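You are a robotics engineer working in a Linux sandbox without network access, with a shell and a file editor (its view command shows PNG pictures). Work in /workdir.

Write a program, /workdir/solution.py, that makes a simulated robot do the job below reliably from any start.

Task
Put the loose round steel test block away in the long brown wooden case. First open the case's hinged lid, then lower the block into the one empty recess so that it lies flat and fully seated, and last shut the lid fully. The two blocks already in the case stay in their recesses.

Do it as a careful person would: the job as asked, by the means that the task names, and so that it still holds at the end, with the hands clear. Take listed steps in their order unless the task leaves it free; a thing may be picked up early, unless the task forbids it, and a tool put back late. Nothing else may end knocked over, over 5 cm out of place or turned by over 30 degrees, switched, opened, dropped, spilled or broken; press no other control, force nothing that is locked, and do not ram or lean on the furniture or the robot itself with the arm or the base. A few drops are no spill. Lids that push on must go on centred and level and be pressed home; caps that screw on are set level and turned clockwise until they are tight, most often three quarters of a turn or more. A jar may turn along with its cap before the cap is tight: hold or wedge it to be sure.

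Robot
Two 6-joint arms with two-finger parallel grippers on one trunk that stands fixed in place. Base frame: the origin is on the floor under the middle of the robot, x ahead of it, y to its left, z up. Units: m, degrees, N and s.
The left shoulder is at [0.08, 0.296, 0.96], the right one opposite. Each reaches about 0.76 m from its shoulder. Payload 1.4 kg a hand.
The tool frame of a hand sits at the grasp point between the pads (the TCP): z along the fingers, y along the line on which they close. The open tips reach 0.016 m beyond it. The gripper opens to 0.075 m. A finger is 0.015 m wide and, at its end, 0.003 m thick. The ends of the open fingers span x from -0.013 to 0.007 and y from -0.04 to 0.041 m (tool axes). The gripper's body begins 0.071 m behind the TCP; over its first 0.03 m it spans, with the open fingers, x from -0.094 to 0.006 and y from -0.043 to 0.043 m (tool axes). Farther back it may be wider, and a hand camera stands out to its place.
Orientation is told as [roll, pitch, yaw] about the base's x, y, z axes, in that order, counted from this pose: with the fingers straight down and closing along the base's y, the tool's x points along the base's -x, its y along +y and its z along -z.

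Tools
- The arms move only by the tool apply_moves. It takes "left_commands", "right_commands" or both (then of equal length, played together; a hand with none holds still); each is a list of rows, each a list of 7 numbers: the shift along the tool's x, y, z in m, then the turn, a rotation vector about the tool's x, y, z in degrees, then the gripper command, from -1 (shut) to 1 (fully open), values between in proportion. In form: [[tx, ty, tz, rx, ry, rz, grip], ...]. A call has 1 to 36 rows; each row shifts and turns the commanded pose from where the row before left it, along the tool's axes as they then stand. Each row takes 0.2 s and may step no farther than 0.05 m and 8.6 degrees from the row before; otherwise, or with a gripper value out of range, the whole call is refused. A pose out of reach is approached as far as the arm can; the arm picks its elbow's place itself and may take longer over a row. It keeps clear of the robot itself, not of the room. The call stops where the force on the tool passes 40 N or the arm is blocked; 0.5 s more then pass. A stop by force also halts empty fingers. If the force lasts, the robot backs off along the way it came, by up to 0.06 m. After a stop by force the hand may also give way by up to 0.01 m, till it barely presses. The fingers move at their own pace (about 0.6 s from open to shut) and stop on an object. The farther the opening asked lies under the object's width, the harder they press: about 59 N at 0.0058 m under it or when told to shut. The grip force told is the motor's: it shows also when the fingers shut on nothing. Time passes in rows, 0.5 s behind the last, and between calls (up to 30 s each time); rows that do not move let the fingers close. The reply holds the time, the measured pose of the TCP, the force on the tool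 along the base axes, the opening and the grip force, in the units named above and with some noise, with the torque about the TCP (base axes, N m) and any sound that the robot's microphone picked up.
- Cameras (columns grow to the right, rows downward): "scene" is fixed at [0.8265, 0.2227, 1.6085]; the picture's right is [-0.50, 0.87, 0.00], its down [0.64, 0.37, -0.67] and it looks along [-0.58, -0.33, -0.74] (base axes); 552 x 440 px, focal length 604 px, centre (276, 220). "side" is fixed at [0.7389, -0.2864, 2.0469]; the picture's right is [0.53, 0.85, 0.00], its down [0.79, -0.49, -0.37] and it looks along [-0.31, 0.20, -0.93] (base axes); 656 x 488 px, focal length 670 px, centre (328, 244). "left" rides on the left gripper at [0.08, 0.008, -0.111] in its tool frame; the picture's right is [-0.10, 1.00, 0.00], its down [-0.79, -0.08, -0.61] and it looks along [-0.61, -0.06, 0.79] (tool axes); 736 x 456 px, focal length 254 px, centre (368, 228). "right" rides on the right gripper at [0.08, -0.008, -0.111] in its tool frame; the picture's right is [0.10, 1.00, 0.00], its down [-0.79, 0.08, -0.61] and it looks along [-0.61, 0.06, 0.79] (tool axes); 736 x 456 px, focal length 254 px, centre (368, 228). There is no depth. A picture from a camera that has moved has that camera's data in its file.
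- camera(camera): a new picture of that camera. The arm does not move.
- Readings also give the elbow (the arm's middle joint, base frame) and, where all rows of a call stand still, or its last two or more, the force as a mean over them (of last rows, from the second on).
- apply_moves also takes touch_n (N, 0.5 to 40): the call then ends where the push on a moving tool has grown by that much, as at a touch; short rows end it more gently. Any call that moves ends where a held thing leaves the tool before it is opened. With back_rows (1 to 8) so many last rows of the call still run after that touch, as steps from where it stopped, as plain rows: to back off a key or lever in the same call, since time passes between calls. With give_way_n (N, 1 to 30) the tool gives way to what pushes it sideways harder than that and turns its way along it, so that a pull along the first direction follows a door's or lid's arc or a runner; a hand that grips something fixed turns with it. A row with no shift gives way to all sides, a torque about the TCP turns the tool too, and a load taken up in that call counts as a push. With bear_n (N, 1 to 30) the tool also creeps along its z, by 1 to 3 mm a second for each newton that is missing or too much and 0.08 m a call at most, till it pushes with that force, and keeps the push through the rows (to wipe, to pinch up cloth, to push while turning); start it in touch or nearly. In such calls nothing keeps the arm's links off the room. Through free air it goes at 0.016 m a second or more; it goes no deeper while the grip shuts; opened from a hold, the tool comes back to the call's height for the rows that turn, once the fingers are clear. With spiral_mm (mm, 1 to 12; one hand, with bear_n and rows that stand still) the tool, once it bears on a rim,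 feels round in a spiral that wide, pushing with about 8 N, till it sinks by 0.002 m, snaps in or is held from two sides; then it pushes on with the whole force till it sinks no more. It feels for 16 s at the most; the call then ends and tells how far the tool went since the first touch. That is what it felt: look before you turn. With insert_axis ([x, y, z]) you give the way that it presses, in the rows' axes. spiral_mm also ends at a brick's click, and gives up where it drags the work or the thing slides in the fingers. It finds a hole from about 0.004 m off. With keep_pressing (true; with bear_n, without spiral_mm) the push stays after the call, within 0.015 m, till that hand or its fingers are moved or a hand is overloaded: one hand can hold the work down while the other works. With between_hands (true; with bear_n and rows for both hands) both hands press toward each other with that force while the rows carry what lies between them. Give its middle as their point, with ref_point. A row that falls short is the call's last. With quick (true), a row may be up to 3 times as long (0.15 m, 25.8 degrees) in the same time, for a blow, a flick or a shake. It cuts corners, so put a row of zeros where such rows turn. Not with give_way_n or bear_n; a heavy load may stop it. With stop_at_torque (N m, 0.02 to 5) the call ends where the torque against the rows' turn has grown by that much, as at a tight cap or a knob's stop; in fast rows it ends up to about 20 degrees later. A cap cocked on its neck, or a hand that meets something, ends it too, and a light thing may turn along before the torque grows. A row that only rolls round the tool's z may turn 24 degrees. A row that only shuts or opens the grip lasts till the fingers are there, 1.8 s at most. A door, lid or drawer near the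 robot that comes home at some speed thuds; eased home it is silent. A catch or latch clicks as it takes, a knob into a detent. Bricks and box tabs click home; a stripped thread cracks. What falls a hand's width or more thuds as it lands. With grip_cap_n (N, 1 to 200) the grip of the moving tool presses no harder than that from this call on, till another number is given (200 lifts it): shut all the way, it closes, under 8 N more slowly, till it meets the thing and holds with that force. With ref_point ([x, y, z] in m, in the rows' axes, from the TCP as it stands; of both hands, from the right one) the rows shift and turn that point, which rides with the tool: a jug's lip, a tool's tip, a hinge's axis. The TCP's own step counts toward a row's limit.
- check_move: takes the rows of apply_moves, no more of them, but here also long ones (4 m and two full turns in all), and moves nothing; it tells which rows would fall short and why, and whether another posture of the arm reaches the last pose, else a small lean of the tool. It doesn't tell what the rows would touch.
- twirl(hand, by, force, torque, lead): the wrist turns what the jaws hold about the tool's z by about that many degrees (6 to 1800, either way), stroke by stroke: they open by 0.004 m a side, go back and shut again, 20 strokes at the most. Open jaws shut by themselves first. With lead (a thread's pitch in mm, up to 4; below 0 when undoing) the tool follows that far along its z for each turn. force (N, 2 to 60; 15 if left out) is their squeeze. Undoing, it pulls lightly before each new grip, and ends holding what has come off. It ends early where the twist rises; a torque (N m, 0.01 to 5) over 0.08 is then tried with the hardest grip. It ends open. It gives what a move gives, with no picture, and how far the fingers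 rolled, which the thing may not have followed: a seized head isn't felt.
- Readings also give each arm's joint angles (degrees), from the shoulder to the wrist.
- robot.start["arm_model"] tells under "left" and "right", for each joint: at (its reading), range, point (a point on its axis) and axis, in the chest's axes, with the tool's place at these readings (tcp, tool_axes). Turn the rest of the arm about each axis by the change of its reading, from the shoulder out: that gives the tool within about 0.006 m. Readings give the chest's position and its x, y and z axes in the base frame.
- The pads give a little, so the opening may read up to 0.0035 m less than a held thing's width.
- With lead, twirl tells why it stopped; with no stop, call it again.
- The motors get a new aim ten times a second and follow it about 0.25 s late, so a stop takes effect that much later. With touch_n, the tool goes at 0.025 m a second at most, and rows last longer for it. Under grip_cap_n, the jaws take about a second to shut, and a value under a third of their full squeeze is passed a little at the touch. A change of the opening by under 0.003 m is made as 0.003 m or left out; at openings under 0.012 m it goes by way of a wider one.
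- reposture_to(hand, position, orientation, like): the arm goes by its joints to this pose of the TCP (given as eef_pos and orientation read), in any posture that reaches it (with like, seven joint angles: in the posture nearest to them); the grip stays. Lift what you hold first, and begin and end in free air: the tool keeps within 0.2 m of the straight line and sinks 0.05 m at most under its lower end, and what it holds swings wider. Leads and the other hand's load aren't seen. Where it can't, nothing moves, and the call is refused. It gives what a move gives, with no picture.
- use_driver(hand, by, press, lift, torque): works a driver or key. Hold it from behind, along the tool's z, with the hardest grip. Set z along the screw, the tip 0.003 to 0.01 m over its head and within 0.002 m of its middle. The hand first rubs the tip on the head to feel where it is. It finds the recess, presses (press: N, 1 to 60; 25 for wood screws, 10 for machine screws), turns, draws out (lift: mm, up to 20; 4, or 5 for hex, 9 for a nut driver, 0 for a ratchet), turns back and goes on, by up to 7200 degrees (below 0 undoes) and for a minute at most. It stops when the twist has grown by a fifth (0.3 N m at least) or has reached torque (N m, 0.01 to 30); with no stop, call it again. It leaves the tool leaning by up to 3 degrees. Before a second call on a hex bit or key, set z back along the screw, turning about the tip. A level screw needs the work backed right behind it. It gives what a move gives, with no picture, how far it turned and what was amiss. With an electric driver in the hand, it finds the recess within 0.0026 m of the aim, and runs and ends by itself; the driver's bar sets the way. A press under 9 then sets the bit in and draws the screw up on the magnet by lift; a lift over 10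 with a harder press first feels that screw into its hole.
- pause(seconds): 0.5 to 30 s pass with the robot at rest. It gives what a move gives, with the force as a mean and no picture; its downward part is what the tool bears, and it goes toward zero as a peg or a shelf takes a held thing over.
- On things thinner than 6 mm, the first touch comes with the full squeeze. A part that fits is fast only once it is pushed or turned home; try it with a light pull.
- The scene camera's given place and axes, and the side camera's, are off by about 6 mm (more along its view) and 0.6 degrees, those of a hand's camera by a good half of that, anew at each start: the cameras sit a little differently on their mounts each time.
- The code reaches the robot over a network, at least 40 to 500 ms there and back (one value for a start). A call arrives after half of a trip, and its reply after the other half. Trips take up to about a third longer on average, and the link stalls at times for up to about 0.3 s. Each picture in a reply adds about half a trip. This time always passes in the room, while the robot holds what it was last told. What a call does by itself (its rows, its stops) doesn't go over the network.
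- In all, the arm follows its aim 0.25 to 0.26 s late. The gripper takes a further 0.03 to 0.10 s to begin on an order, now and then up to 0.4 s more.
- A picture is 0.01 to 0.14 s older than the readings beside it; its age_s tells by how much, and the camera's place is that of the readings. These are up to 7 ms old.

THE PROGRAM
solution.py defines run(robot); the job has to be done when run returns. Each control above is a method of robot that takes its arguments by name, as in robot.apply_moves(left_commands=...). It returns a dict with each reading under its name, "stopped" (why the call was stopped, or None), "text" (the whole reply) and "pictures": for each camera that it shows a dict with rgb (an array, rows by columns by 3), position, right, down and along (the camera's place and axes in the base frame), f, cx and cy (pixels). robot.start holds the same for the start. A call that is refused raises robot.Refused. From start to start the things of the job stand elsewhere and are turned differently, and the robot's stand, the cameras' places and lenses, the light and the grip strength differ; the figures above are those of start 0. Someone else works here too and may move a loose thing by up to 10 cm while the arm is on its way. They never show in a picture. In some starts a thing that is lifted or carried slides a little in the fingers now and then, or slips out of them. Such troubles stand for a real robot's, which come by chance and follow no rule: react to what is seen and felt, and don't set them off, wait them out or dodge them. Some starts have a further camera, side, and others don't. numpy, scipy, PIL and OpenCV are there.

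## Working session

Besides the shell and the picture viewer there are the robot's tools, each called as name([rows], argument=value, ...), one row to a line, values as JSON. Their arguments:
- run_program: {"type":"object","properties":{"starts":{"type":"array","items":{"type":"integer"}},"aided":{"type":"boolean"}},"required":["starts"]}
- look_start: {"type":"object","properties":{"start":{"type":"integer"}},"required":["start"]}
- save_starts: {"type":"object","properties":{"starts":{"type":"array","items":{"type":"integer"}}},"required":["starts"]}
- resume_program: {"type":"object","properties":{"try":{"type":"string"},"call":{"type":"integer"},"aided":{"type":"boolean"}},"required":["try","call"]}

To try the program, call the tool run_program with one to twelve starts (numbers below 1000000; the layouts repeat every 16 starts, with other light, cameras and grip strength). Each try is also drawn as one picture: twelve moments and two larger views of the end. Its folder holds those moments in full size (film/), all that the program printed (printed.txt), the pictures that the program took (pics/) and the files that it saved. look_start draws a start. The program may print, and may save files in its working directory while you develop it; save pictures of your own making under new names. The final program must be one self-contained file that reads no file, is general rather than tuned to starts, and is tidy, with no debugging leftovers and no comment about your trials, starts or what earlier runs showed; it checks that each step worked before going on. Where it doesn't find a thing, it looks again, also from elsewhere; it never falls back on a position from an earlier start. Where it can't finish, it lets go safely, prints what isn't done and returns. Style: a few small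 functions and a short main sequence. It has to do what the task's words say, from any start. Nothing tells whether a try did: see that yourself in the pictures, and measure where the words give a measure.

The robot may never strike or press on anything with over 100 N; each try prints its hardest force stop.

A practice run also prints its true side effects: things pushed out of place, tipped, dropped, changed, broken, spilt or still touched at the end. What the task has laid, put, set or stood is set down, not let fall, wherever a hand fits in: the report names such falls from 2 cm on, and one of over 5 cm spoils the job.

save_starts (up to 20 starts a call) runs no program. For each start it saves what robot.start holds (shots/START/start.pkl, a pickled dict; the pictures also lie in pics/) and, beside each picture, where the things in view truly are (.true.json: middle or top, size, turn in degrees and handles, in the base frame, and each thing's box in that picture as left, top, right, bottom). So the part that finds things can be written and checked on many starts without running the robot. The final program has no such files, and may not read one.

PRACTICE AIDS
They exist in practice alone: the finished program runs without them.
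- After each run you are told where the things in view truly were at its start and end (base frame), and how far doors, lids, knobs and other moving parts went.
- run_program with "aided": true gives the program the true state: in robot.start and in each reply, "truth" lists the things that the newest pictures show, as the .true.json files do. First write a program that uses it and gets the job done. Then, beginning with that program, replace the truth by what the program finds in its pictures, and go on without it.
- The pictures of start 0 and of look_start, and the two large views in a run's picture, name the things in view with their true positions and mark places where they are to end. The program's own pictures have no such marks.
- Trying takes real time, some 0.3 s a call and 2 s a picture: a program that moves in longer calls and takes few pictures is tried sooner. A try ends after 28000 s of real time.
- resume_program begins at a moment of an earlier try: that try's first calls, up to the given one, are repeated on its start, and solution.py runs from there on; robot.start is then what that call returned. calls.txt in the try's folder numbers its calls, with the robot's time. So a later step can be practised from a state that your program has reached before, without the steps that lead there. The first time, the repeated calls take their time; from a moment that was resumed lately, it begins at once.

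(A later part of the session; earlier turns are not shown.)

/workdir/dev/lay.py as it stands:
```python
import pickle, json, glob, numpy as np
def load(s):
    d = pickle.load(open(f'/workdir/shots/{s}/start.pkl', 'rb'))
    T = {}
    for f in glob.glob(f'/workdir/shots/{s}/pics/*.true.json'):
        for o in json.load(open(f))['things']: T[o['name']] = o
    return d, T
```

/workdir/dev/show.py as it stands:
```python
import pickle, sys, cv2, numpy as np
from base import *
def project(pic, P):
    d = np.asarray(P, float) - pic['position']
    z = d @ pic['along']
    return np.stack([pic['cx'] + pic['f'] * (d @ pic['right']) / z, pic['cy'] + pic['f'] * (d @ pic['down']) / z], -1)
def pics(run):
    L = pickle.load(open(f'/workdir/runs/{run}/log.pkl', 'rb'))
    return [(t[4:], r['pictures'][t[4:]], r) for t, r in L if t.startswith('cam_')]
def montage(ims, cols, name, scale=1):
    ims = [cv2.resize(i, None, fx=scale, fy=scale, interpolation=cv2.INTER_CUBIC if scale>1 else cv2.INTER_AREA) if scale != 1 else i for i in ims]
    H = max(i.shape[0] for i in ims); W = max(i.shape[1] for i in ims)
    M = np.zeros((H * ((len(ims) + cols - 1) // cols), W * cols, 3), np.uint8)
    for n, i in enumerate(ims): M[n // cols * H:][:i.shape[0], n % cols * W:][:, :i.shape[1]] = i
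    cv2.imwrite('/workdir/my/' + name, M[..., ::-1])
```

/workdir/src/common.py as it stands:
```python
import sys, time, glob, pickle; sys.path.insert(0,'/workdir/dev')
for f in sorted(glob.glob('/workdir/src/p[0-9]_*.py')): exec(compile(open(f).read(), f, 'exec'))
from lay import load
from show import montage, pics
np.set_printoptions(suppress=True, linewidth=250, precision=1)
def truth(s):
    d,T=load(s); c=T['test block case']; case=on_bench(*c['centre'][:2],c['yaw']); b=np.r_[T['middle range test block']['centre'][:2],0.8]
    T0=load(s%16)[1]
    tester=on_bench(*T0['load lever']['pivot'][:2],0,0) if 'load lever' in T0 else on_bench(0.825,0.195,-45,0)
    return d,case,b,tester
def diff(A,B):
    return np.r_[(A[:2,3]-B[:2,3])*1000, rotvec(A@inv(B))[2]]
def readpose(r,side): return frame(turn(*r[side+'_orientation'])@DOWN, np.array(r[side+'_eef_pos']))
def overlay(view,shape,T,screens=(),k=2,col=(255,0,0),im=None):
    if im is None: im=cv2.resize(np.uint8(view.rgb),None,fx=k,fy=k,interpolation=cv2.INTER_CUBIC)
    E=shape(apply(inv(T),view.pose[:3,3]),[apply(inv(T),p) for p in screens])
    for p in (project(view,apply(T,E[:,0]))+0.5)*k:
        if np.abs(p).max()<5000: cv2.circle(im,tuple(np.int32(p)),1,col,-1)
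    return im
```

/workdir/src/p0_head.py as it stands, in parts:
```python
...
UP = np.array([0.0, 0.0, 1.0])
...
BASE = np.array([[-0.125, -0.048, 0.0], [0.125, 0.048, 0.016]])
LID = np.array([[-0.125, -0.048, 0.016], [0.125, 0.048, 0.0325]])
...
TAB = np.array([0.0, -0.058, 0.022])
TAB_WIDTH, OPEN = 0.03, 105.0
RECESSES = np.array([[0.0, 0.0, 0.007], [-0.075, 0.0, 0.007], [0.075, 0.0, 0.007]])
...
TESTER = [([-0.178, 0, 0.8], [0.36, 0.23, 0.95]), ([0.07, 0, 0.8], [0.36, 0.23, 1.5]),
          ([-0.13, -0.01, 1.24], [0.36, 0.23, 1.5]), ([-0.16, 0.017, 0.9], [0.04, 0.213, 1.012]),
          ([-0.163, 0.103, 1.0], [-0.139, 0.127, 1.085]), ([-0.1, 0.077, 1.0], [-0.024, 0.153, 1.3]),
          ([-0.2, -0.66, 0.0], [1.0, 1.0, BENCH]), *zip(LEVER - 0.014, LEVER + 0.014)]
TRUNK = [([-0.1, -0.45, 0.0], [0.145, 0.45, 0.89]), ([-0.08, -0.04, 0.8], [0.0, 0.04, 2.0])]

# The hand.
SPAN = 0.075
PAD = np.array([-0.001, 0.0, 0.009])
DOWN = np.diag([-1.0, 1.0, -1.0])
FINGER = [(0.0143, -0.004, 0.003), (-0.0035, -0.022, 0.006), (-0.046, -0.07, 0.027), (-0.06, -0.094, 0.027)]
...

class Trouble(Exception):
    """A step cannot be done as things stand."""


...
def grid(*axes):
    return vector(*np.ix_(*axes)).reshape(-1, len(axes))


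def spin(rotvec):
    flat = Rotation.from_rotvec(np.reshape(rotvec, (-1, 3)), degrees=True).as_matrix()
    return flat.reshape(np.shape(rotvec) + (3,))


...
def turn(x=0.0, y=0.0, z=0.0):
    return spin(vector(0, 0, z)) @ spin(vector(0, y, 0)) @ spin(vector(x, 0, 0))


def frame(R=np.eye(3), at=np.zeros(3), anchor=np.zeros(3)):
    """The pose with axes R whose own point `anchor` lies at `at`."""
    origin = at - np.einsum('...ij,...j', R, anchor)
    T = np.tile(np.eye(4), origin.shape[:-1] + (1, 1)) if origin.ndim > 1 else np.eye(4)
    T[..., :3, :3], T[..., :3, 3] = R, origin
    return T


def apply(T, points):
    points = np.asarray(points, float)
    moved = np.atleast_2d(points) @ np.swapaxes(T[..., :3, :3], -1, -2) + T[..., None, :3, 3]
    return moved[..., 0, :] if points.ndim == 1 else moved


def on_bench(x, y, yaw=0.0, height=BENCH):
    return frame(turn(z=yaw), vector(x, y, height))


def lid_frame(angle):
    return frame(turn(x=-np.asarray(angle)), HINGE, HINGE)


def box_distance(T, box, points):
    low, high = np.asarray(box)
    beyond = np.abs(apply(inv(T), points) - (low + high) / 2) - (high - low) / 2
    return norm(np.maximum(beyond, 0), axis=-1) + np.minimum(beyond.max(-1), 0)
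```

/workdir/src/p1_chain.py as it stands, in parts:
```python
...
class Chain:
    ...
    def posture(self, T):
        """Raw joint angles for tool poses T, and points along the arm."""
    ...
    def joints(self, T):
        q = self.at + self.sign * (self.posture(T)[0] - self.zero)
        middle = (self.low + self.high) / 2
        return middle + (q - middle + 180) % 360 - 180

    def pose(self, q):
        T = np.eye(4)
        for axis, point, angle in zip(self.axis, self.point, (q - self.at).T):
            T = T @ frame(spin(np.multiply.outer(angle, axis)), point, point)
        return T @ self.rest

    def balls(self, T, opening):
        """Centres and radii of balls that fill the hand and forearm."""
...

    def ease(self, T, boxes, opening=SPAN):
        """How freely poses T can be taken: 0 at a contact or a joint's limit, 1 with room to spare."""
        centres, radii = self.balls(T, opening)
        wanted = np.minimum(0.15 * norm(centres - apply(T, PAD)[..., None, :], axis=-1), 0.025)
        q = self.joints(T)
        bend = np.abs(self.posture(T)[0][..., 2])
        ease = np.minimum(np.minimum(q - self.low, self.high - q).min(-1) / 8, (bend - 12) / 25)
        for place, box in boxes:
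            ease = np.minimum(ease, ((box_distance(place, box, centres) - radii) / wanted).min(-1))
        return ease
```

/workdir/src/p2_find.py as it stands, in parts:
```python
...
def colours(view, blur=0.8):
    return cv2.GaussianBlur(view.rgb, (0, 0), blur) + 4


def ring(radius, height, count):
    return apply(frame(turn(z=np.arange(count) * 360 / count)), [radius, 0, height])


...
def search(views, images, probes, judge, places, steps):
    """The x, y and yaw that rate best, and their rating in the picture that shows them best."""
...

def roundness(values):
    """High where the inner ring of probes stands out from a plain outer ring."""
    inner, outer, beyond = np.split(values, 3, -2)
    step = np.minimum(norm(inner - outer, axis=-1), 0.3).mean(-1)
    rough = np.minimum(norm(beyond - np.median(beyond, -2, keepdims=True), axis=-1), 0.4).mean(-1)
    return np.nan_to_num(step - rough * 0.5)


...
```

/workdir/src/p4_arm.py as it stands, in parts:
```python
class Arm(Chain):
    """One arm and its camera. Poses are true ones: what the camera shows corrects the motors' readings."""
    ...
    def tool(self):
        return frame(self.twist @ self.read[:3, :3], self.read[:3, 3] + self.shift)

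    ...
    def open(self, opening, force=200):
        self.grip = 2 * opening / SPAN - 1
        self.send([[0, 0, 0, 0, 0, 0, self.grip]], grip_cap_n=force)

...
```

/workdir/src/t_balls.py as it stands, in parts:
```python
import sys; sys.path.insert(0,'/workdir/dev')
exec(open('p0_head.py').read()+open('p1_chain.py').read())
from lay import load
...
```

View /workdir/my/fit.png

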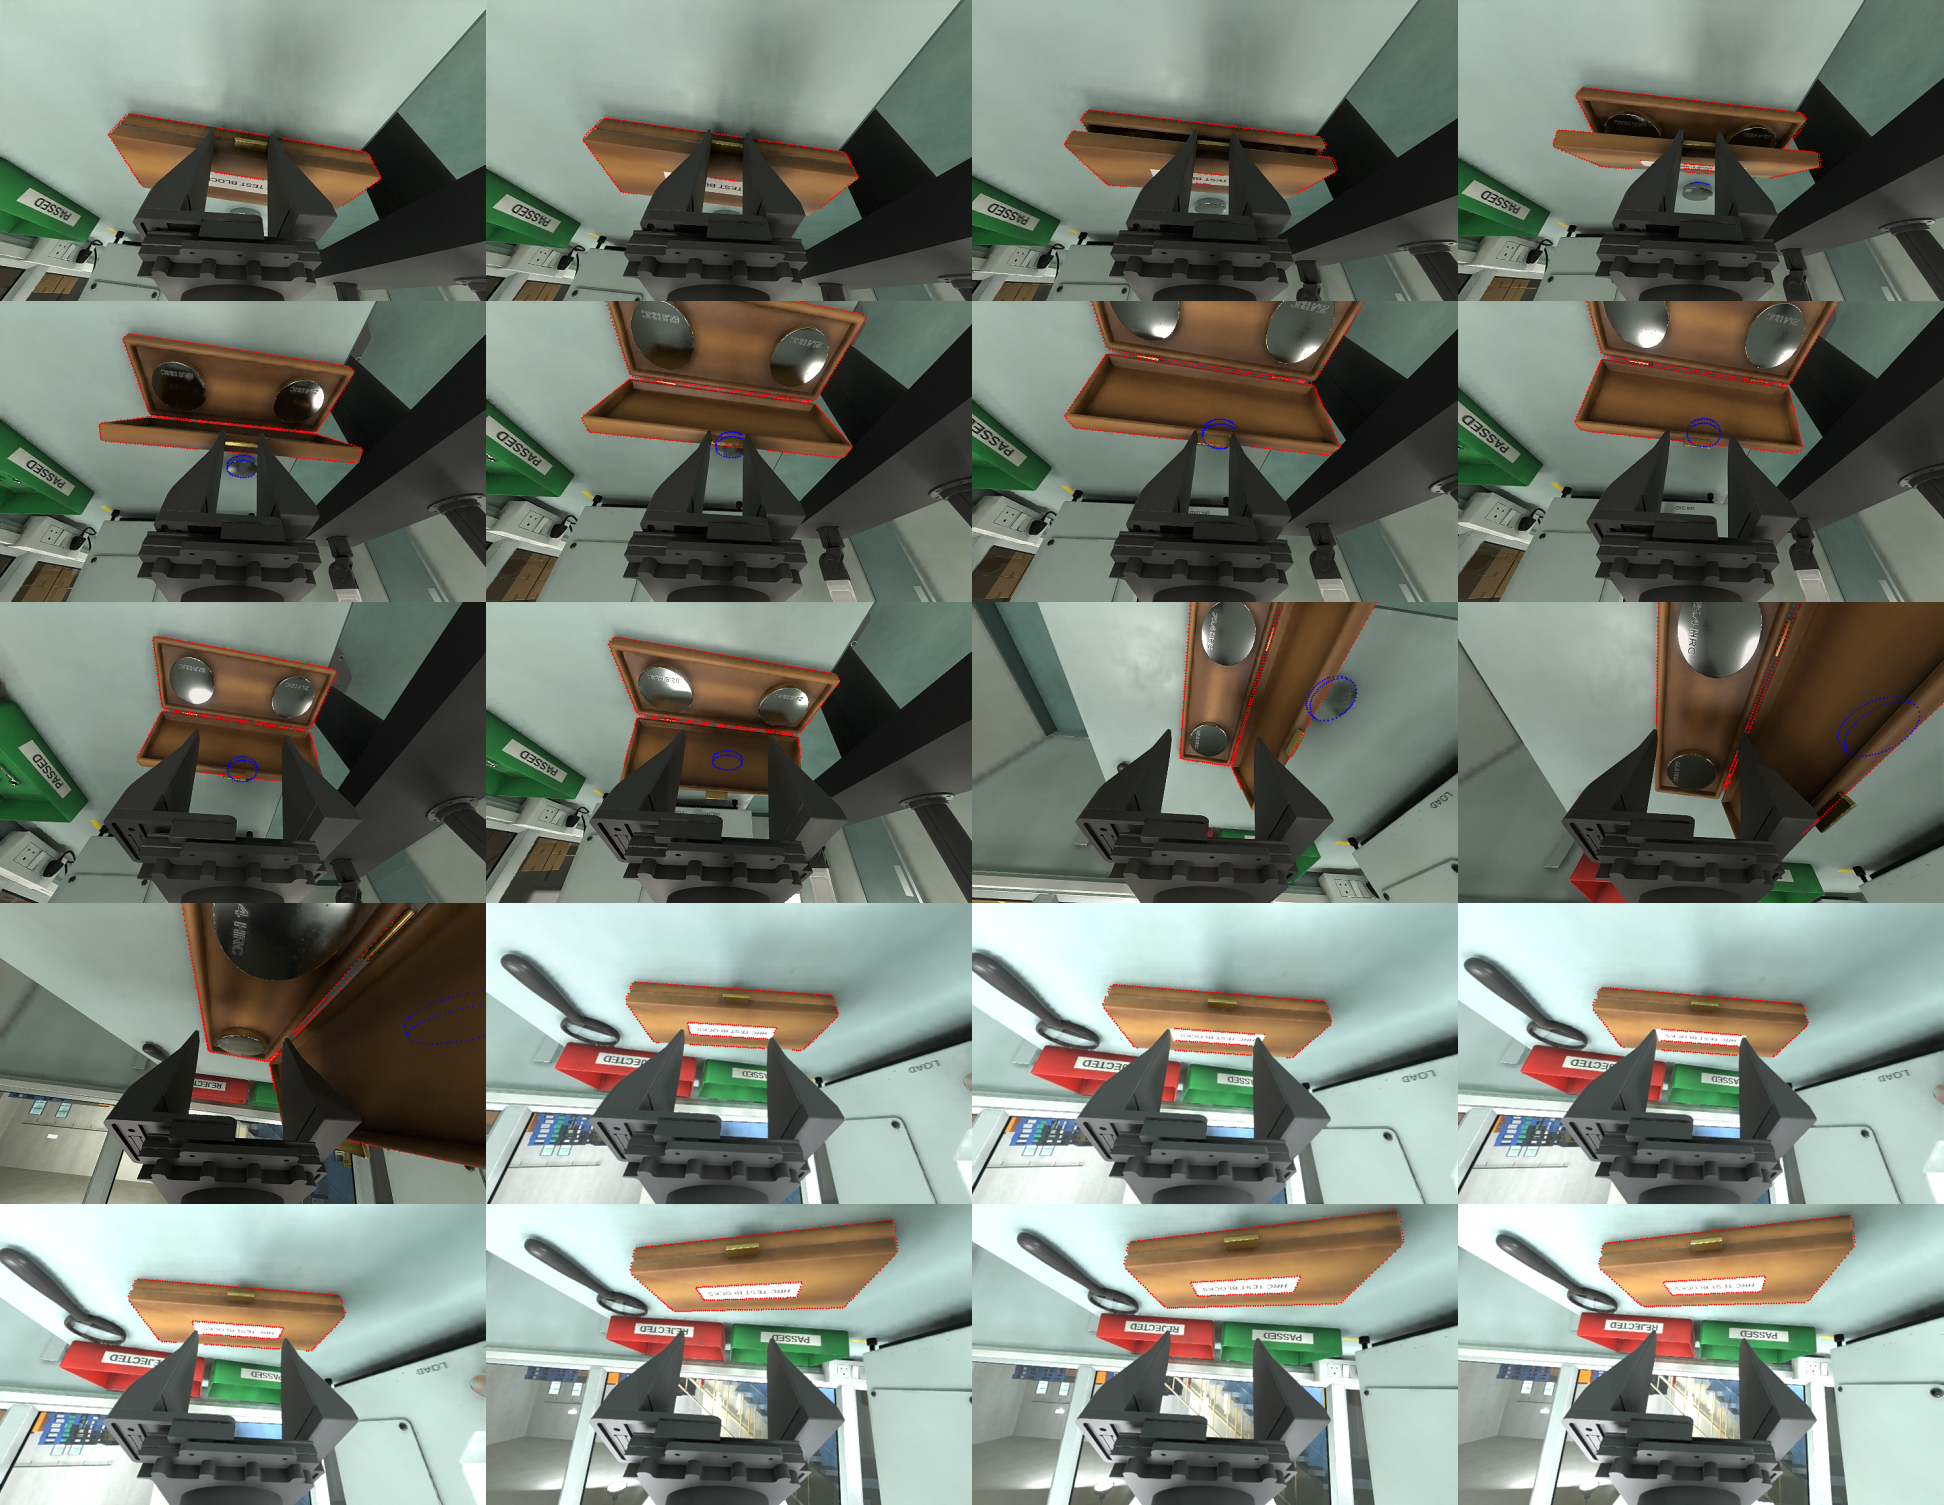

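```bash
cd /workdir/src; python3 - <<'E'
import re
s=open('p1_chain.py').read()
old=s[s.index("    def ease("):]
new='''    def ease(self, T, boxes, opening=SPAN, passing=False):
        """How freely poses T can be taken: 0 at a contact or a joint's limit, 1 with room to spare."""
        centres, radii = self.balls(T, opening)
        pad = apply(T, PAD)[..., None, :]
        if passing:
            centres, radii = np.concatenate([centres, pad], -2), np.r_[radii, 0.038]
        wanted = np.clip(0.15 * norm(centres - pad, axis=-1), 0.025 * passing, 0.025)
        q = self.joints(T)
        bend = np.abs(self.posture(T)[0][..., 2])
        ease = np.minimum(np.minimum(q - self.low, self.high - q).min(-1) / 8, (bend - 12) / 25)
        for place, box in boxes:
            ease = np.minimum(ease, ((box_distance(place, box, centres) - radii) / wanted).min(-1))
        return ease
'''
open('p1_chain.py','w').write(s.replace(old,new))
s=open('p0_head.py').read()
s=s.replace("DOWN = np.diag","AHEAD = np.array([0.358, 0.0, 0.934])  # the way a finger's tapering end points\nDOWN = np.diag")
s=s.replace("\n# The hand.","PARKED = ([-0.25, -0.09, -0.14], [0.14, 0.09, 0.4])\n\n# The hand.")
s=s.replace("\n\nclass Trouble","HOVER, ROOMY = 0.06, 0.3\n\n\nclass Trouble")
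open('p0_head.py','w').write(s)
s=open('p2_find.py').read()
old=s[s.index("def roundness"):]
new='''def steeliness(values):
    """High where three inner rings of probes stand out, grey, from a plain outer ring."""
    rings = values.reshape(len(values), 4, -1, 3)
    red, green, _ = np.moveaxis(rings - np.median(rings[:, 3:], 2, keepdims=True), -1, 0)
    inside = np.clip((red - green + 0.15 * np.abs(green))[:, :3] / 0.06, 0, 1).min(1)
    outside = np.clip((np.abs(red - green) + 0.15 * np.abs(green))[:, 3] / 0.15, 0, 1)
    return np.nan_to_num(inside * (1 - outside)).mean(-1)


def find_block(views, places):
    images = [np.log(colours(view, 1.2)) for view in views]
    probes = np.r_[ring(0.027, 0.01, 20), ring(0.02, 0.01, 20), ring(0.012, 0.01, 20), ring(0.043, 0.005, 20)]
    place, score = search(views, images, probes, steeliness, places, [0.006, 0.006, 0])
    return on_bench(*place), score


'''
open('p2_find.py','w').write(s.replace(old,new))
E
cat > p5_plan.py <<'E'
# ---------------------------------------------------------------- planning

def plan_route(arm, goal, boxes):
    """Poses from here to the goal and their ease: the joints' straight way, bowed by random trials."""
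    line = arm.pose(np.linspace(arm.joints(arm.tool()), arm.joints(goal), 25))
    waves = np.sin(np.pi * np.outer(np.linspace(0, 1, 25), [1, 2, 3])) / [1, 2, 3]
    random, bow = np.random.default_rng(0), np.zeros((1, 3, 3))
    for size in np.geomspace(0.1, 0.005, 16):
        bows = np.r_[bow, bow + random.normal(0, size, (24, 3, 3))]
        routes = frame(at=waves @ bows) @ line
        ease = arm.ease(routes, boxes, passing=True)
        best = (np.exp(-4 * ease).mean(1) + 0.3 * norm(bows, axis=(1, 2))).argmin()
        bow = bows[best, None]
    return routes[best], ease[best]


def pinch(angle, gap, flip, tilt, skew):
    """Poses in the case's frame that hold the lid's tab by its ends, or stand `gap` off; and how well the pads meet it."""
    lid = lid_frame(angle)
    R = spin(skew[..., None] * lid[..., :3, 1]) @ turn(x=tilt) @ turn(z=90 + flip) @ DOWN
    aim = np.radians(tilt + angle) + np.where(flip > 0, 1, -1) * np.arcsin(AHEAD[0])
    stagger = TAB_WIDTH / 2 * np.sin(np.radians(np.abs(skew)))
    at = apply(lid, TAB) - (stagger * np.cos(aim))[..., None] * lid[..., :3, 2]
    return frame(R, at, PAD + gap[..., None] * AHEAD), 2 - np.abs(stagger * np.sin(aim)) / 0.003


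def plan_swing(arm, case, boxes):
    """The roomiest stations (arguments of `pinch`) from over the shut lid to off the open one, with cost and ease."""
    angles, gaps = np.r_[0, np.linspace(0, OPEN, 8), OPEN], np.r_[HOVER, np.zeros(8), HOVER]
    styles = grid([0, 180], np.arange(-75, 86, 5), np.arange(-24, 25, 6))
    T, hold = pinch(angles, gaps, *styles.T[..., None])
    ease = np.minimum(hold, arm.ease(case @ T, boxes + [(case, BASE), (case @ lid_frame(angles), LID)], 0.045))
    costs = np.exp(-3 * ease) + 1000 * (ease < 0.1) + (styles[:, :1] / 20 + np.abs(styles[:, 2:])) / 200
    change = np.abs(styles[:, None] - styles)
    jumps = change ** 2 @ [0, 1e-4, 4e-4] + 1e6 * (change > [0, 20, 6]).any(-1)
    total, routes = costs[:, 0], np.arange(len(styles))[:, None]
    for cost in costs.T[1:]:
        before = (total + jumps).argmin(1)
        total, routes = (total + jumps).min(1) + cost, np.c_[routes[before], np.arange(len(styles))]
    route = routes[total.argmin()]
    return total.min(), np.c_[angles, gaps, styles[route]], ease[route, np.arange(len(route))].min()


def raised(T, height=HOVER):
    return frame(at=height * UP) @ T


def best_grasps(arm, feet, case, boxes):
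    """For each tilt of the hand and each place where the block may stand: the roomiest grasp and its ease."""
    tilts, headings = np.array([0, 10, 20, 30, 35, 40, 45, 50])[:, None, None], np.arange(0, 360, 10)
    height = 0.0015 + 0.01 * np.sin(np.radians(tilts + 45))
    T = frame(turn(y=-tilts, z=headings) @ DOWN, feet[:, None] + height[..., None] * UP, PAD)
    ease = np.minimum(arm.ease(T, boxes, 0.07), arm.ease(raised(T), boxes))
    closing = T[..., :3, 1] @ case[:3, :3]
    inside = box_distance(case, BASE, feet)[:, None] < 0
    ease = np.minimum(ease, np.where(inside, 0.5 + 1.5 * np.abs(closing[..., 0] * closing[..., 1]), 9))
    best = ease.argmax(2)[..., None]
    return np.take_along_axis(T, best[..., None, None], 2)[:, :, 0], np.minimum(ease.max(2), 1) - tilts[..., 0] / 500


Carry = namedtuple('Carry', 'ease arm pick place')


def plan_carries(bench, foot, goals, angle):
    """For each goal, the roomiest way to carry the block there from `foot`, level, with the lid at that angle."""
    options = []
    for arm in bench.arms:
        poses, ease = best_grasps(arm, np.r_[[foot], goals], bench.case, bench.boxes(arm, angle))
        options += [[Carry(min(e[0], e[i]), arm, T[0], T[i]) for i in range(1, len(T))] for T, e in zip(poses, ease)]
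    return [max(ways, key=lambda way: way.ease) for ways in zip(*options)]


E
cat > t_plan.py <<'E'
exec(open('common.py').read())
class R: pass
class B:
    def boxes(self,arm,angle=None):
        other=[a for a in self.arms if a is not arm][0]
        b=[(self.tester,x) for x in TESTER]+[(np.eye(4),x) for x in TRUNK]+[(frame(at=other.home[:3,3]),PARKED)]
        return b if angle is None else b+[(self.case,BASE),(self.case@lid_frame(angle),LID)]
np.set_printoptions(precision=2)
for s in range(int(sys.argv[1]),16,2):
    d,case,b,tester=truth(s); t=time.time(); r=R(); r.start=d
    W=B(); W.case,W.tester=case,tester; W.arms=[Arm(r,x) for x in ('right','left')]
    (c,st,e),arm=min(((plan_swing(a,case,W.boxes(a)),a) for a in W.arms),key=lambda p:p[0][0])
    C=plan_carries(W,b,apply(case,RECESSES[:1]),OPEN)[0]
    def route(arm,a,g,ang):
        arm.read=a; T,e=plan_route(arm,g,W.boxes(arm,ang)); q=arm.joints(T)
        return f'{e[0]:.1f}/{e.min():.1f}/{e[-1]:.1f}(z{T[:,2,3].max()-.8:.2f},dq{np.abs(np.diff(q,axis=0)).max():.0f})'
    P=case@pinch(*st.T)[0]
    print(s,arm.side[0],round(c,2),round(e,2),int(st[0,2]),st[:,3].astype(int),st[[0,1,5,8],4].astype(int),'|',C.arm.side[0],round(C.ease,2),round(np.degrees(np.arccos(-C.pick[2,2]))),
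      route(arm,arm.home,P[0],0),route(C.arm,P[-1] if C.arm is arm else C.arm.home,raised(C.pick),OPEN),route(C.arm,raised(C.pick),raised(C.place),OPEN),route(arm,raised(C.place) if C.arm is arm else arm.home,P[-1],OPEN),round(time.time()-t))
E
(python3 t_plan.py 0 > o1.txt 2>&1 & python3 t_plan.py 1 > o2.txt 2>&1; wait); cat o1.txt o2.txt | sort -n
```

```text
0 r 0.02 2.0 0 [35 35 35 35 35 35 35 35 35 35] [0 0 0 0] | r 0.92 40 0.9/0.6/0.6(z0.19,dq4) 1.1/1.1/1.3(z0.19,dq5) 1.3/1.0/1.0(z0.19,dq5) 1.0/1.0/1.1(z0.19,dq3) 4
1 r 0.04 1.87 0 [40 40 45 45 45 50 55 60 65 65] [0 0 0 0] | r 0.92 40 0.9/0.7/0.7(z0.19,dq3) 0.9/0.9/1.3(z0.16,dq1) 1.3/1.0/1.0(z0.09,dq2) 1.0/0.9/0.9(z0.17,dq2) 4
2 r 0.77 0.48 180 [-25 -15 -20 -25 -25 -25 -25 -25 -25 -25] [0 0 0 0] | l 0.47 45 0.9/0.5/0.5(z0.19,dq3) 0.9/0.9/1.3(z0.19,dq3) 1.3/0.9/1.0(z0.08,dq2) 0.9/0.9/1.2(z0.19,dq1) 4
3 l 0.03 1.87 0 [40 40 40 40 40 45 50 55 55 55] [0 0 0 0] | r 0.92 40 0.9/0.7/0.7(z0.19,dq7) 0.9/0.9/1.3(z0.19,dq3) 1.3/1.0/1.0(z0.10,dq2) 0.9/0.9/1.0(z0.22,dq6) 5
4 l 0.04 1.87 0 [40 40 40 40 40 45 50 55 60 60] [0 0 0 0] | l 0.91 45 0.9/0.7/0.7(z0.20,dq4) 1.0/1.0/1.3(z0.17,dq2) 1.3/1.0/1.0(z0.09,dq3) 1.0/1.0/1.0(z0.17,dq1) 5
5 l 1.3 0.35 0 [45 40 25 35 45 55 65 70 75 70] [18 12  0  0] | l 0.91 45 0.9/0.5/0.5(z0.19,dq4) 0.9/0.9/1.3(z0.16,dq3) 1.3/1.0/1.0(z0.10,dq3) 1.0/0.9/0.9(z0.16,dq3) 5
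6 r 0.04 1.71 0 [40 40 45 50 55 60 65 70 70 70] [0 0 0 0] | r 0.91 45 0.9/0.7/0.7(z0.19,dq2) 0.9/0.9/1.3(z0.16,dq3) 1.3/1.0/1.0(z0.10,dq2) 1.0/0.9/0.9(z0.16,dq2) 5
7 r 0.02 2.0 0 [35 35 35 35 35 35 35 35 35 35] [0 0 0 0] | r 0.92 40 0.9/0.6/0.6(z0.19,dq4) 1.1/0.6/0.6(z0.18,dq5) 0.6/0.6/1.0(z0.19,dq4) 1.0/1.0/1.1(z0.19,dq3) 4
8 r 0.04 1.87 0 [40 40 45 45 50 55 60 65 65 65] [0 0 0 0] | r 0.92 40 0.9/0.7/0.7(z0.19,dq3) 0.9/0.9/1.3(z0.16,dq3) 1.3/1.0/1.0(z0.10,dq4) 1.0/0.9/0.9(z0.16,dq3) 4
9 r 0.06 1.58 0 [40 40 45 50 55 60 65 70 70 70] [0 0 0 0] | r 0.61 30 0.9/0.7/0.7(z0.19,dq4) 0.9/0.4/0.4(z0.18,dq5) 0.4/0.4/1.0(z0.18,dq6) 1.0/0.9/0.9(z0.16,dq2) 4
10 r 1228.96 -1.81 180 [-10   5  -5 -20 -35 -50 -65 -75 -70 -50] [-12 -12 -18 -24] | r 0.91 45 0.9/0.4/0.4(z0.20,dq3) -1.8/-1.8/1.3(z0.20,dq32) 1.3/1.0/1.0(z0.19,dq5) 1.0/-1.8/-1.8(z0.17,dq33) 5
11 l 0.04 1.77 0 [40 40 40 45 45 50 55 60 60 60] [0 0 0 0] | l 0.92 40 0.9/0.7/0.7(z0.20,dq4) 1.0/1.0/1.3(z0.17,dq2) 1.3/1.0/1.0(z0.10,dq3) 1.0/1.0/1.0(z0.17,dq2) 5
12 r 0.04 1.83 0 [40 40 45 45 45 50 55 60 60 60] [0 0 0 0] | r 0.92 40 0.9/0.7/0.7(z0.19,dq3) 1.0/1.0/1.3(z0.17,dq2) 1.3/1.0/1.0(z0.09,dq2) 1.0/1.0/1.0(z0.17,dq2) 5
13 r 0.04 1.87 0 [40 40 45 45 50 55 60 65 65 65] [0 0 0 0] | l 0.23 45 0.9/0.7/0.7(z0.19,dq3) 0.9/0.2/0.2(z0.19,dq3) 0.2/0.2/0.3(z0.12,dq12) 0.9/0.9/0.9(z0.19,dq2) 5
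14 l 0.08 1.3 0 [50 45 50 60 65 70 70 70 70 75] [0 0 0 0] | l 0.92 40 0.9/0.8/0.8(z0.19,dq3) 0.8/0.8/1.3(z0.15,dq3) 1.3/1.0/1.0(z0.09,dq2) 1.0/0.8/0.8(z0.16,dq2) 5
15 r 0.05 1.48 0 [40 40 45 50 55 60 65 70 70 70] [0 0 0 0] | r 0.92 40 0.9/0.7/0.7(z0.19,dq2) 0.9/0.9/1.3(z0.16,dq2) 1.3/1.0/1.0(z0.10,dq3) 1.0/0.9/0.9(z0.16,dq3) 4
```

```bash
cd /workdir/src; cat > t_p10.py <<'E'
exec(open('t_plan.py').read().split('for s in range')[0])
s=int(sys.argv[1]); d,case,b,tester=truth(s); r=R(); r.start=d
W=B(); W.case,W.tester=case,tester; W.arms=[Arm(r,x) for x in ('right','left')]
print(W.arms[0].low,W.arms[0].high)
for arm in W.arms:
  angles, gaps = np.r_[0, np.linspace(0, OPEN, 8), OPEN], np.r_[HOVER, np.zeros(8), HOVER]
  for flip in (0,180):
    styles=grid([flip],np.arange(-75,86,5),np.arange(-42,43,6))
    T,hold=pinch(angles,gaps,*styles.T[...,None])
    e=arm.ease(case@T,W.boxes(arm)+[(case,BASE),(case@lid_frame(angles),LID)],0.045)
    ee=np.minimum(e,hold)
    for k in range(10):
        i=ee[:,k].argmax(); j=e[:,k].argmax()
        if e[j,k]>0: print(arm.side,flip,int(angles[k]),gaps[k],styles[i,1:],round(ee[i,k],2),arm.joints(case@T[i,k]).astype(int),'| free',styles[j,1:],round(e[j,k],2), 'tilts',styles[ee[:,k]>0.3,1].min(initial=99),styles[ee[:,k]>0.3,1].max(initial=-99))
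E
python3 t_p10.py 10
```

```text
[-148.  -88.    2.  -88.    2. -118.] [173. 118. 175.  88. 178. 118.]
right 0 0 0.06 [ 15. -18.] 1.84 [  13   41   71   52   71 -101] | free [  0. -30.] 2.99 tilts -40.0 30.0
right 0 0 0.0 [15. -6.] 0.38 [  14   66   35   75   74 -101] | free [15. -6.] 0.38 tilts 15.0 35.0
right 0 15 0.0 [ 25. -18.] 0.57 [  10   53   56   62   61 -111] | free [ 25. -18.] 0.57 tilts 0.0 30.0
right 0 30 0.0 [ 15. -18.] 0.93 [  14   50   56   63   71 -109] | free [ 15. -18.] 0.93 tilts -15.0 25.0
right 0 45 0.0 [  5. -18.] 1.15 [  20   48   54   66   82 -107] | free [  5. -18.] 1.15 tilts -30.0 20.0
right 0 60 0.0 [-10. -18.] 1.12 [  28   48   53   66   99 -102] | free [80. 42.] 2.1 tilts -25.0 10.0
right 0 75 0.0 [-30. -18.] 0.93 [ 37  52  51  68 120 -95] | free [70. 42.] 2.41 tilts -40.0 85.0
right 0 90 0.0 [75. 18.] 1.09 [ 10  53  58  56  15 -78] | free [60. 42.] 2.64 tilts -50.0 85.0
right 0 105 0.0 [65. 18.] 1.2 [ 15  45  68  45  25 -72] | free [45. 42.] 2.61 tilts -60.0 80.0
right 0 105 0.06 [-75. -36.] 1.48 [  56   52   79   44  162 -103] | free [65. 42.] 3.44 tilts -75.0 85.0
right 180 0 0.06 [-20. -18.] 1.97 [ 15  38  76  43 106  80] | free [ -5. -42.] 3.41 tilts -65.0 25.0
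right 180 0 0.0 [ 10. -18.] 1.2 [ 5 56 59 49 74 70] | free [ 10. -24.] 1.28 tilts -10.0 25.0
right 180 15 0.0 [ -5. -18.] 1.2 [10 49 65 47 89 71] | free [ 10. -42.] 2.42 tilts -25.0 20.0
right 180 30 0.0 [-20. -18.] 1.2 [ 17  44  67  47 105  73] | free [ -5. -42.] 2.42 tilts -40.0 10.0
right 180 45 0.0 [-35. -18.] 1.2 [ 24  42  67  48 122  74] | free [-15. -42.] 2.49 tilts -45.0 85.0
right 180 60 0.0 [-50. -18.] 1.2 [ 32  44  65  51 139  77] | free [-30. -42.] 2.53 tilts -60.0 70.0
right 180 75 0.0 [-65. -18.] 1.2 [ 39  50  58  59 155  82] | free [-45. -42.] 2.52 tilts -75.0 70.0
right 180 90 0.0 [45. 18.] 1.03 [10 56 51 68 45 95] | free [-60. -42.] 2.47 tilts -75.0 55.0
right 180 105 0.0 [30. 18.] 1.22 [ 17  49  58  62  60 100] | free [-75. -42.] 2.42 tilts -75.0 60.0
right 180 105 0.06 [55. 24.] 1.97 [ 5 44 79 45 34 96] | free [65. 24.] 2.2 tilts 10.0 75.0
left 0 90 0.0 [-45.  30.] 0.17 [ 23  63  38  60  47 115] | free [-45.  30.] 0.17 tilts 99.0 -99.0
left 0 105 0.0 [-55.  36.] 0.57 [ 20  55  59  44  40 105] | free [-45.  36.] 1.18 tilts -55.0 -45.0
left 0 105 0.06 [-55.  36.] 0.55 [13 54 57 55 38 96] | free [-35.  30.] 1.32 tilts -55.0 -30.0
left 180 0 0.06 [-60.  -6.] 1.55 [ 36  54  68   0  68 -20] | free [-50. -36.] 1.93 tilts -65.0 -35.0
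left 180 30 0.0 [-50.  -6.] 0.04 [ 38  69  31  30  75 -19] | free [-50.  -6.] 0.04 tilts 99.0 -99.0
left 180 45 0.0 [-55.   0.] 0.77 [ 35  58  48  20  66 -17] | free [-55.   0.] 0.77 tilts -60.0 -45.0
left 180 60 0.0 [-55.  -6.] 1.38 [ 36  49  63  13  72 -16] | free [-55.  -6.] 1.38 tilts -75.0 -45.0
left 180 75 0.0 [-60.   0.] 2.0 [ 32  42  76   5  61 -17] | free [-60.   0.] 2.02 tilts -75.0 -40.0
left 180 90 0.0 [-75.   0.] 2.0 [ 28  36 100 -28  54 -10] | free [-60. -24.] 2.64 tilts -75.0 -35.0
left 180 105 0.0 [-70.   0.] 2.0 [ 26  32 103 -20  54 -15] | free [-65. -24.] 3.13 tilts -75.0 -30.0
left 180 105 0.06 [-60.   0.] 2.0 [ 25  23  95   7  56 -22] | free [-75. -30.] 3.89 tilts -75.0 -35.0
```

```bash
cd /workdir/src; python3 - <<'E'
s=open('p5_plan.py').read()
s=s.replace("aim = np.radians(tilt + angle) + np.where(flip > 0, 1, -1) * np.arcsin(AHEAD[0])","aim = np.radians(tilt + angle + np.where(flip > 0, TAPER, -TAPER))")
s=s.replace("* lid[..., :3, 2]\n    return frame(R, at, PAD + gap[..., None] * AHEAD), 2 - np.abs(stagger * np.sin(aim)) / 0.003",
"* lid[..., :3, 2] + gap[..., None] * [0, -0.45, 0.9]\n    return frame(R, at, PAD), 2 - np.abs(stagger * np.sin(aim)) / 0.003")
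open('p5_plan.py','w').write(s)
s=open('p0_head.py').read()
s=s.replace("AHEAD = np.array([0.358, 0.0, 0.934])  # the way a finger's tapering end points\n","TAPER = 21.0  # between the tool's z and the middle line of a finger's pointed end\n")
open('p0_head.py','w').write(s)
E
(python3 t_plan.py 0 > o1.txt 2>&1 & python3 t_plan.py 1 > o2.txt 2>&1; wait); cat o1.txt o2.txt | sort -n | cut -c1-200
```

```text
0 r 0.02 2.0 0 [35 35 35 35 35 35 35 35 35 35] [0 0 0 0] | r 0.92 40 0.9/0.8/0.8(z0.19,dq4) 1.1/1.1/1.3(z0.19,dq5) 1.3/1.0/1.0(z0.19,dq5) 1.0/1.0/1.1(z0.18,dq2) 4
1 r 0.04 1.87 0 [40 40 45 45 45 50 55 60 65 65] [0 0 0 0] | r 0.92 40 0.9/0.8/0.8(z0.19,dq3) 1.1/1.0/1.3(z0.17,dq2) 1.3/1.0/1.0(z0.09,dq2) 1.0/1.0/1.1(z0.18,dq2) 5
2 r 0.79 0.48 180 [-30 -15 -20 -25 -25 -25 -25 -25 -25 -25] [0 0 0 0] | l 0.47 45 0.9/0.7/0.8(z0.19,dq3) 0.9/0.9/1.3(z0.19,dq3) 1.3/0.9/1.0(z0.08,dq2) 0.9/0.9/1.1(z0.19,dq1) 5
3 l 0.03 1.87 0 [40 40 40 40 40 45 50 55 55 55] [0 0 0 0] | r 0.92 40 0.9/0.8/0.8(z0.19,dq7) 0.9/0.9/1.3(z0.19,dq3) 1.3/1.0/1.0(z0.10,dq2) 0.9/0.9/1.1(z0.22,dq5) 5
4 l 0.04 1.87 0 [40 40 40 40 40 45 50 55 60 60] [0 0 0 0] | l 0.91 45 0.9/0.8/0.8(z0.19,dq4) 1.1/1.1/1.3(z0.18,dq2) 1.3/1.0/1.0(z0.09,dq3) 1.0/1.0/1.1(z0.18,dq1) 5
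5 l 1.43 0.35 0 [50 40 25 35 45 55 65 70 75 75] [18 12  0  0] | l 0.91 45 0.9/0.5/0.5(z0.19,dq5) 1.1/1.1/1.3(z0.17,dq3) 1.3/1.0/1.0(z0.10,dq3) 1.0/1.0/1.1(z0.18,dq4) 5
6 r 0.05 1.71 0 [40 40 45 50 55 60 65 70 70 70] [0 0 0 0] | r 0.91 45 0.9/0.8/0.8(z0.19,dq2) 1.1/1.1/1.3(z0.18,dq3) 1.3/1.0/1.0(z0.10,dq2) 1.0/1.0/1.1(z0.17,dq2) 5
7 r 0.02 2.0 0 [35 35 35 35 35 35 35 35 35 35] [0 0 0 0] | r 0.92 40 0.9/0.8/0.8(z0.19,dq4) 1.1/0.6/0.6(z0.19,dq5) 0.6/0.6/1.0(z0.19,dq4) 1.0/1.0/1.1(z0.18,dq2) 5
8 r 0.04 1.87 0 [40 40 45 45 50 55 60 65 65 65] [0 0 0 0] | r 0.92 40 0.9/0.8/0.8(z0.19,dq3) 1.1/1.1/1.3(z0.17,dq3) 1.3/1.0/1.0(z0.10,dq4) 1.0/1.0/1.1(z0.18,dq4) 5
9 r 0.06 1.58 0 [40 40 45 50 55 60 65 70 70 70] [0 0 0 0] | r 0.61 30 0.9/0.8/0.8(z0.19,dq4) 1.1/0.4/0.4(z0.19,dq4) 0.4/0.4/1.0(z0.18,dq6) 1.0/1.0/1.1(z0.18,dq3) 5
10 r 2.23 0.38 0 [  0  15  25  15   5 -10 -25 -35 -55 -65] [-12  -6 -18 -24] | r 0.91 45 0.9/0.7/0.7(z0.20,dq4) 0.8/0.8/1.3(z0.19,dq6) 1.3/1.0/1.0(z0.19,dq5) 1.0/0.8/0.8(z0.18,dq4) 4
11 l 0.04 1.87 0 [40 40 40 45 45 50 55 60 65 65] [0 0 0 0] | l 0.92 40 0.9/0.8/0.8(z0.20,dq4) 1.1/1.0/1.3(z0.17,dq2) 1.3/1.0/1.0(z0.10,dq3) 1.0/1.0/1.1(z0.18,dq2) 5
12 r 0.04 1.83 0 [40 40 45 45 45 50 55 60 60 60] [0 0 0 0] | r 0.92 40 0.9/0.8/0.8(z0.19,dq3) 1.1/1.0/1.3(z0.18,dq2) 1.3/1.0/1.0(z0.09,dq2) 1.0/1.0/1.1(z0.18,dq1) 4
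13 r 0.04 1.87 0 [40 40 45 45 50 55 60 60 65 65] [0 0 0 0] | l 0.23 45 0.9/0.8/0.8(z0.19,dq3) 0.9/0.2/0.2(z0.19,dq3) 0.2/0.2/0.3(z0.12,dq12) 0.9/0.9/1.1(z0.19,dq2) 4
14 l 0.08 1.3 0 [50 45 50 60 65 70 70 70 70 75] [0 0 0 0] | l 0.92 40 0.9/0.8/0.8(z0.19,dq3) 1.1/0.9/1.3(z0.17,dq3) 1.3/1.0/1.0(z0.09,dq2) 1.0/1.0/1.1(z0.18,dq2) 5
15 r 0.05 1.48 0 [40 40 45 50 55 60 65 70 70 75] [0 0 0 0] | r 0.92 40 0.9/0.8/0.8(z0.19,dq2) 1.1/1.1/1.3(z0.17,dq2) 1.3/1.0/1.0(z0.10,dq3) 1.0/1.0/1.1(z0.17,dq3) 5
```

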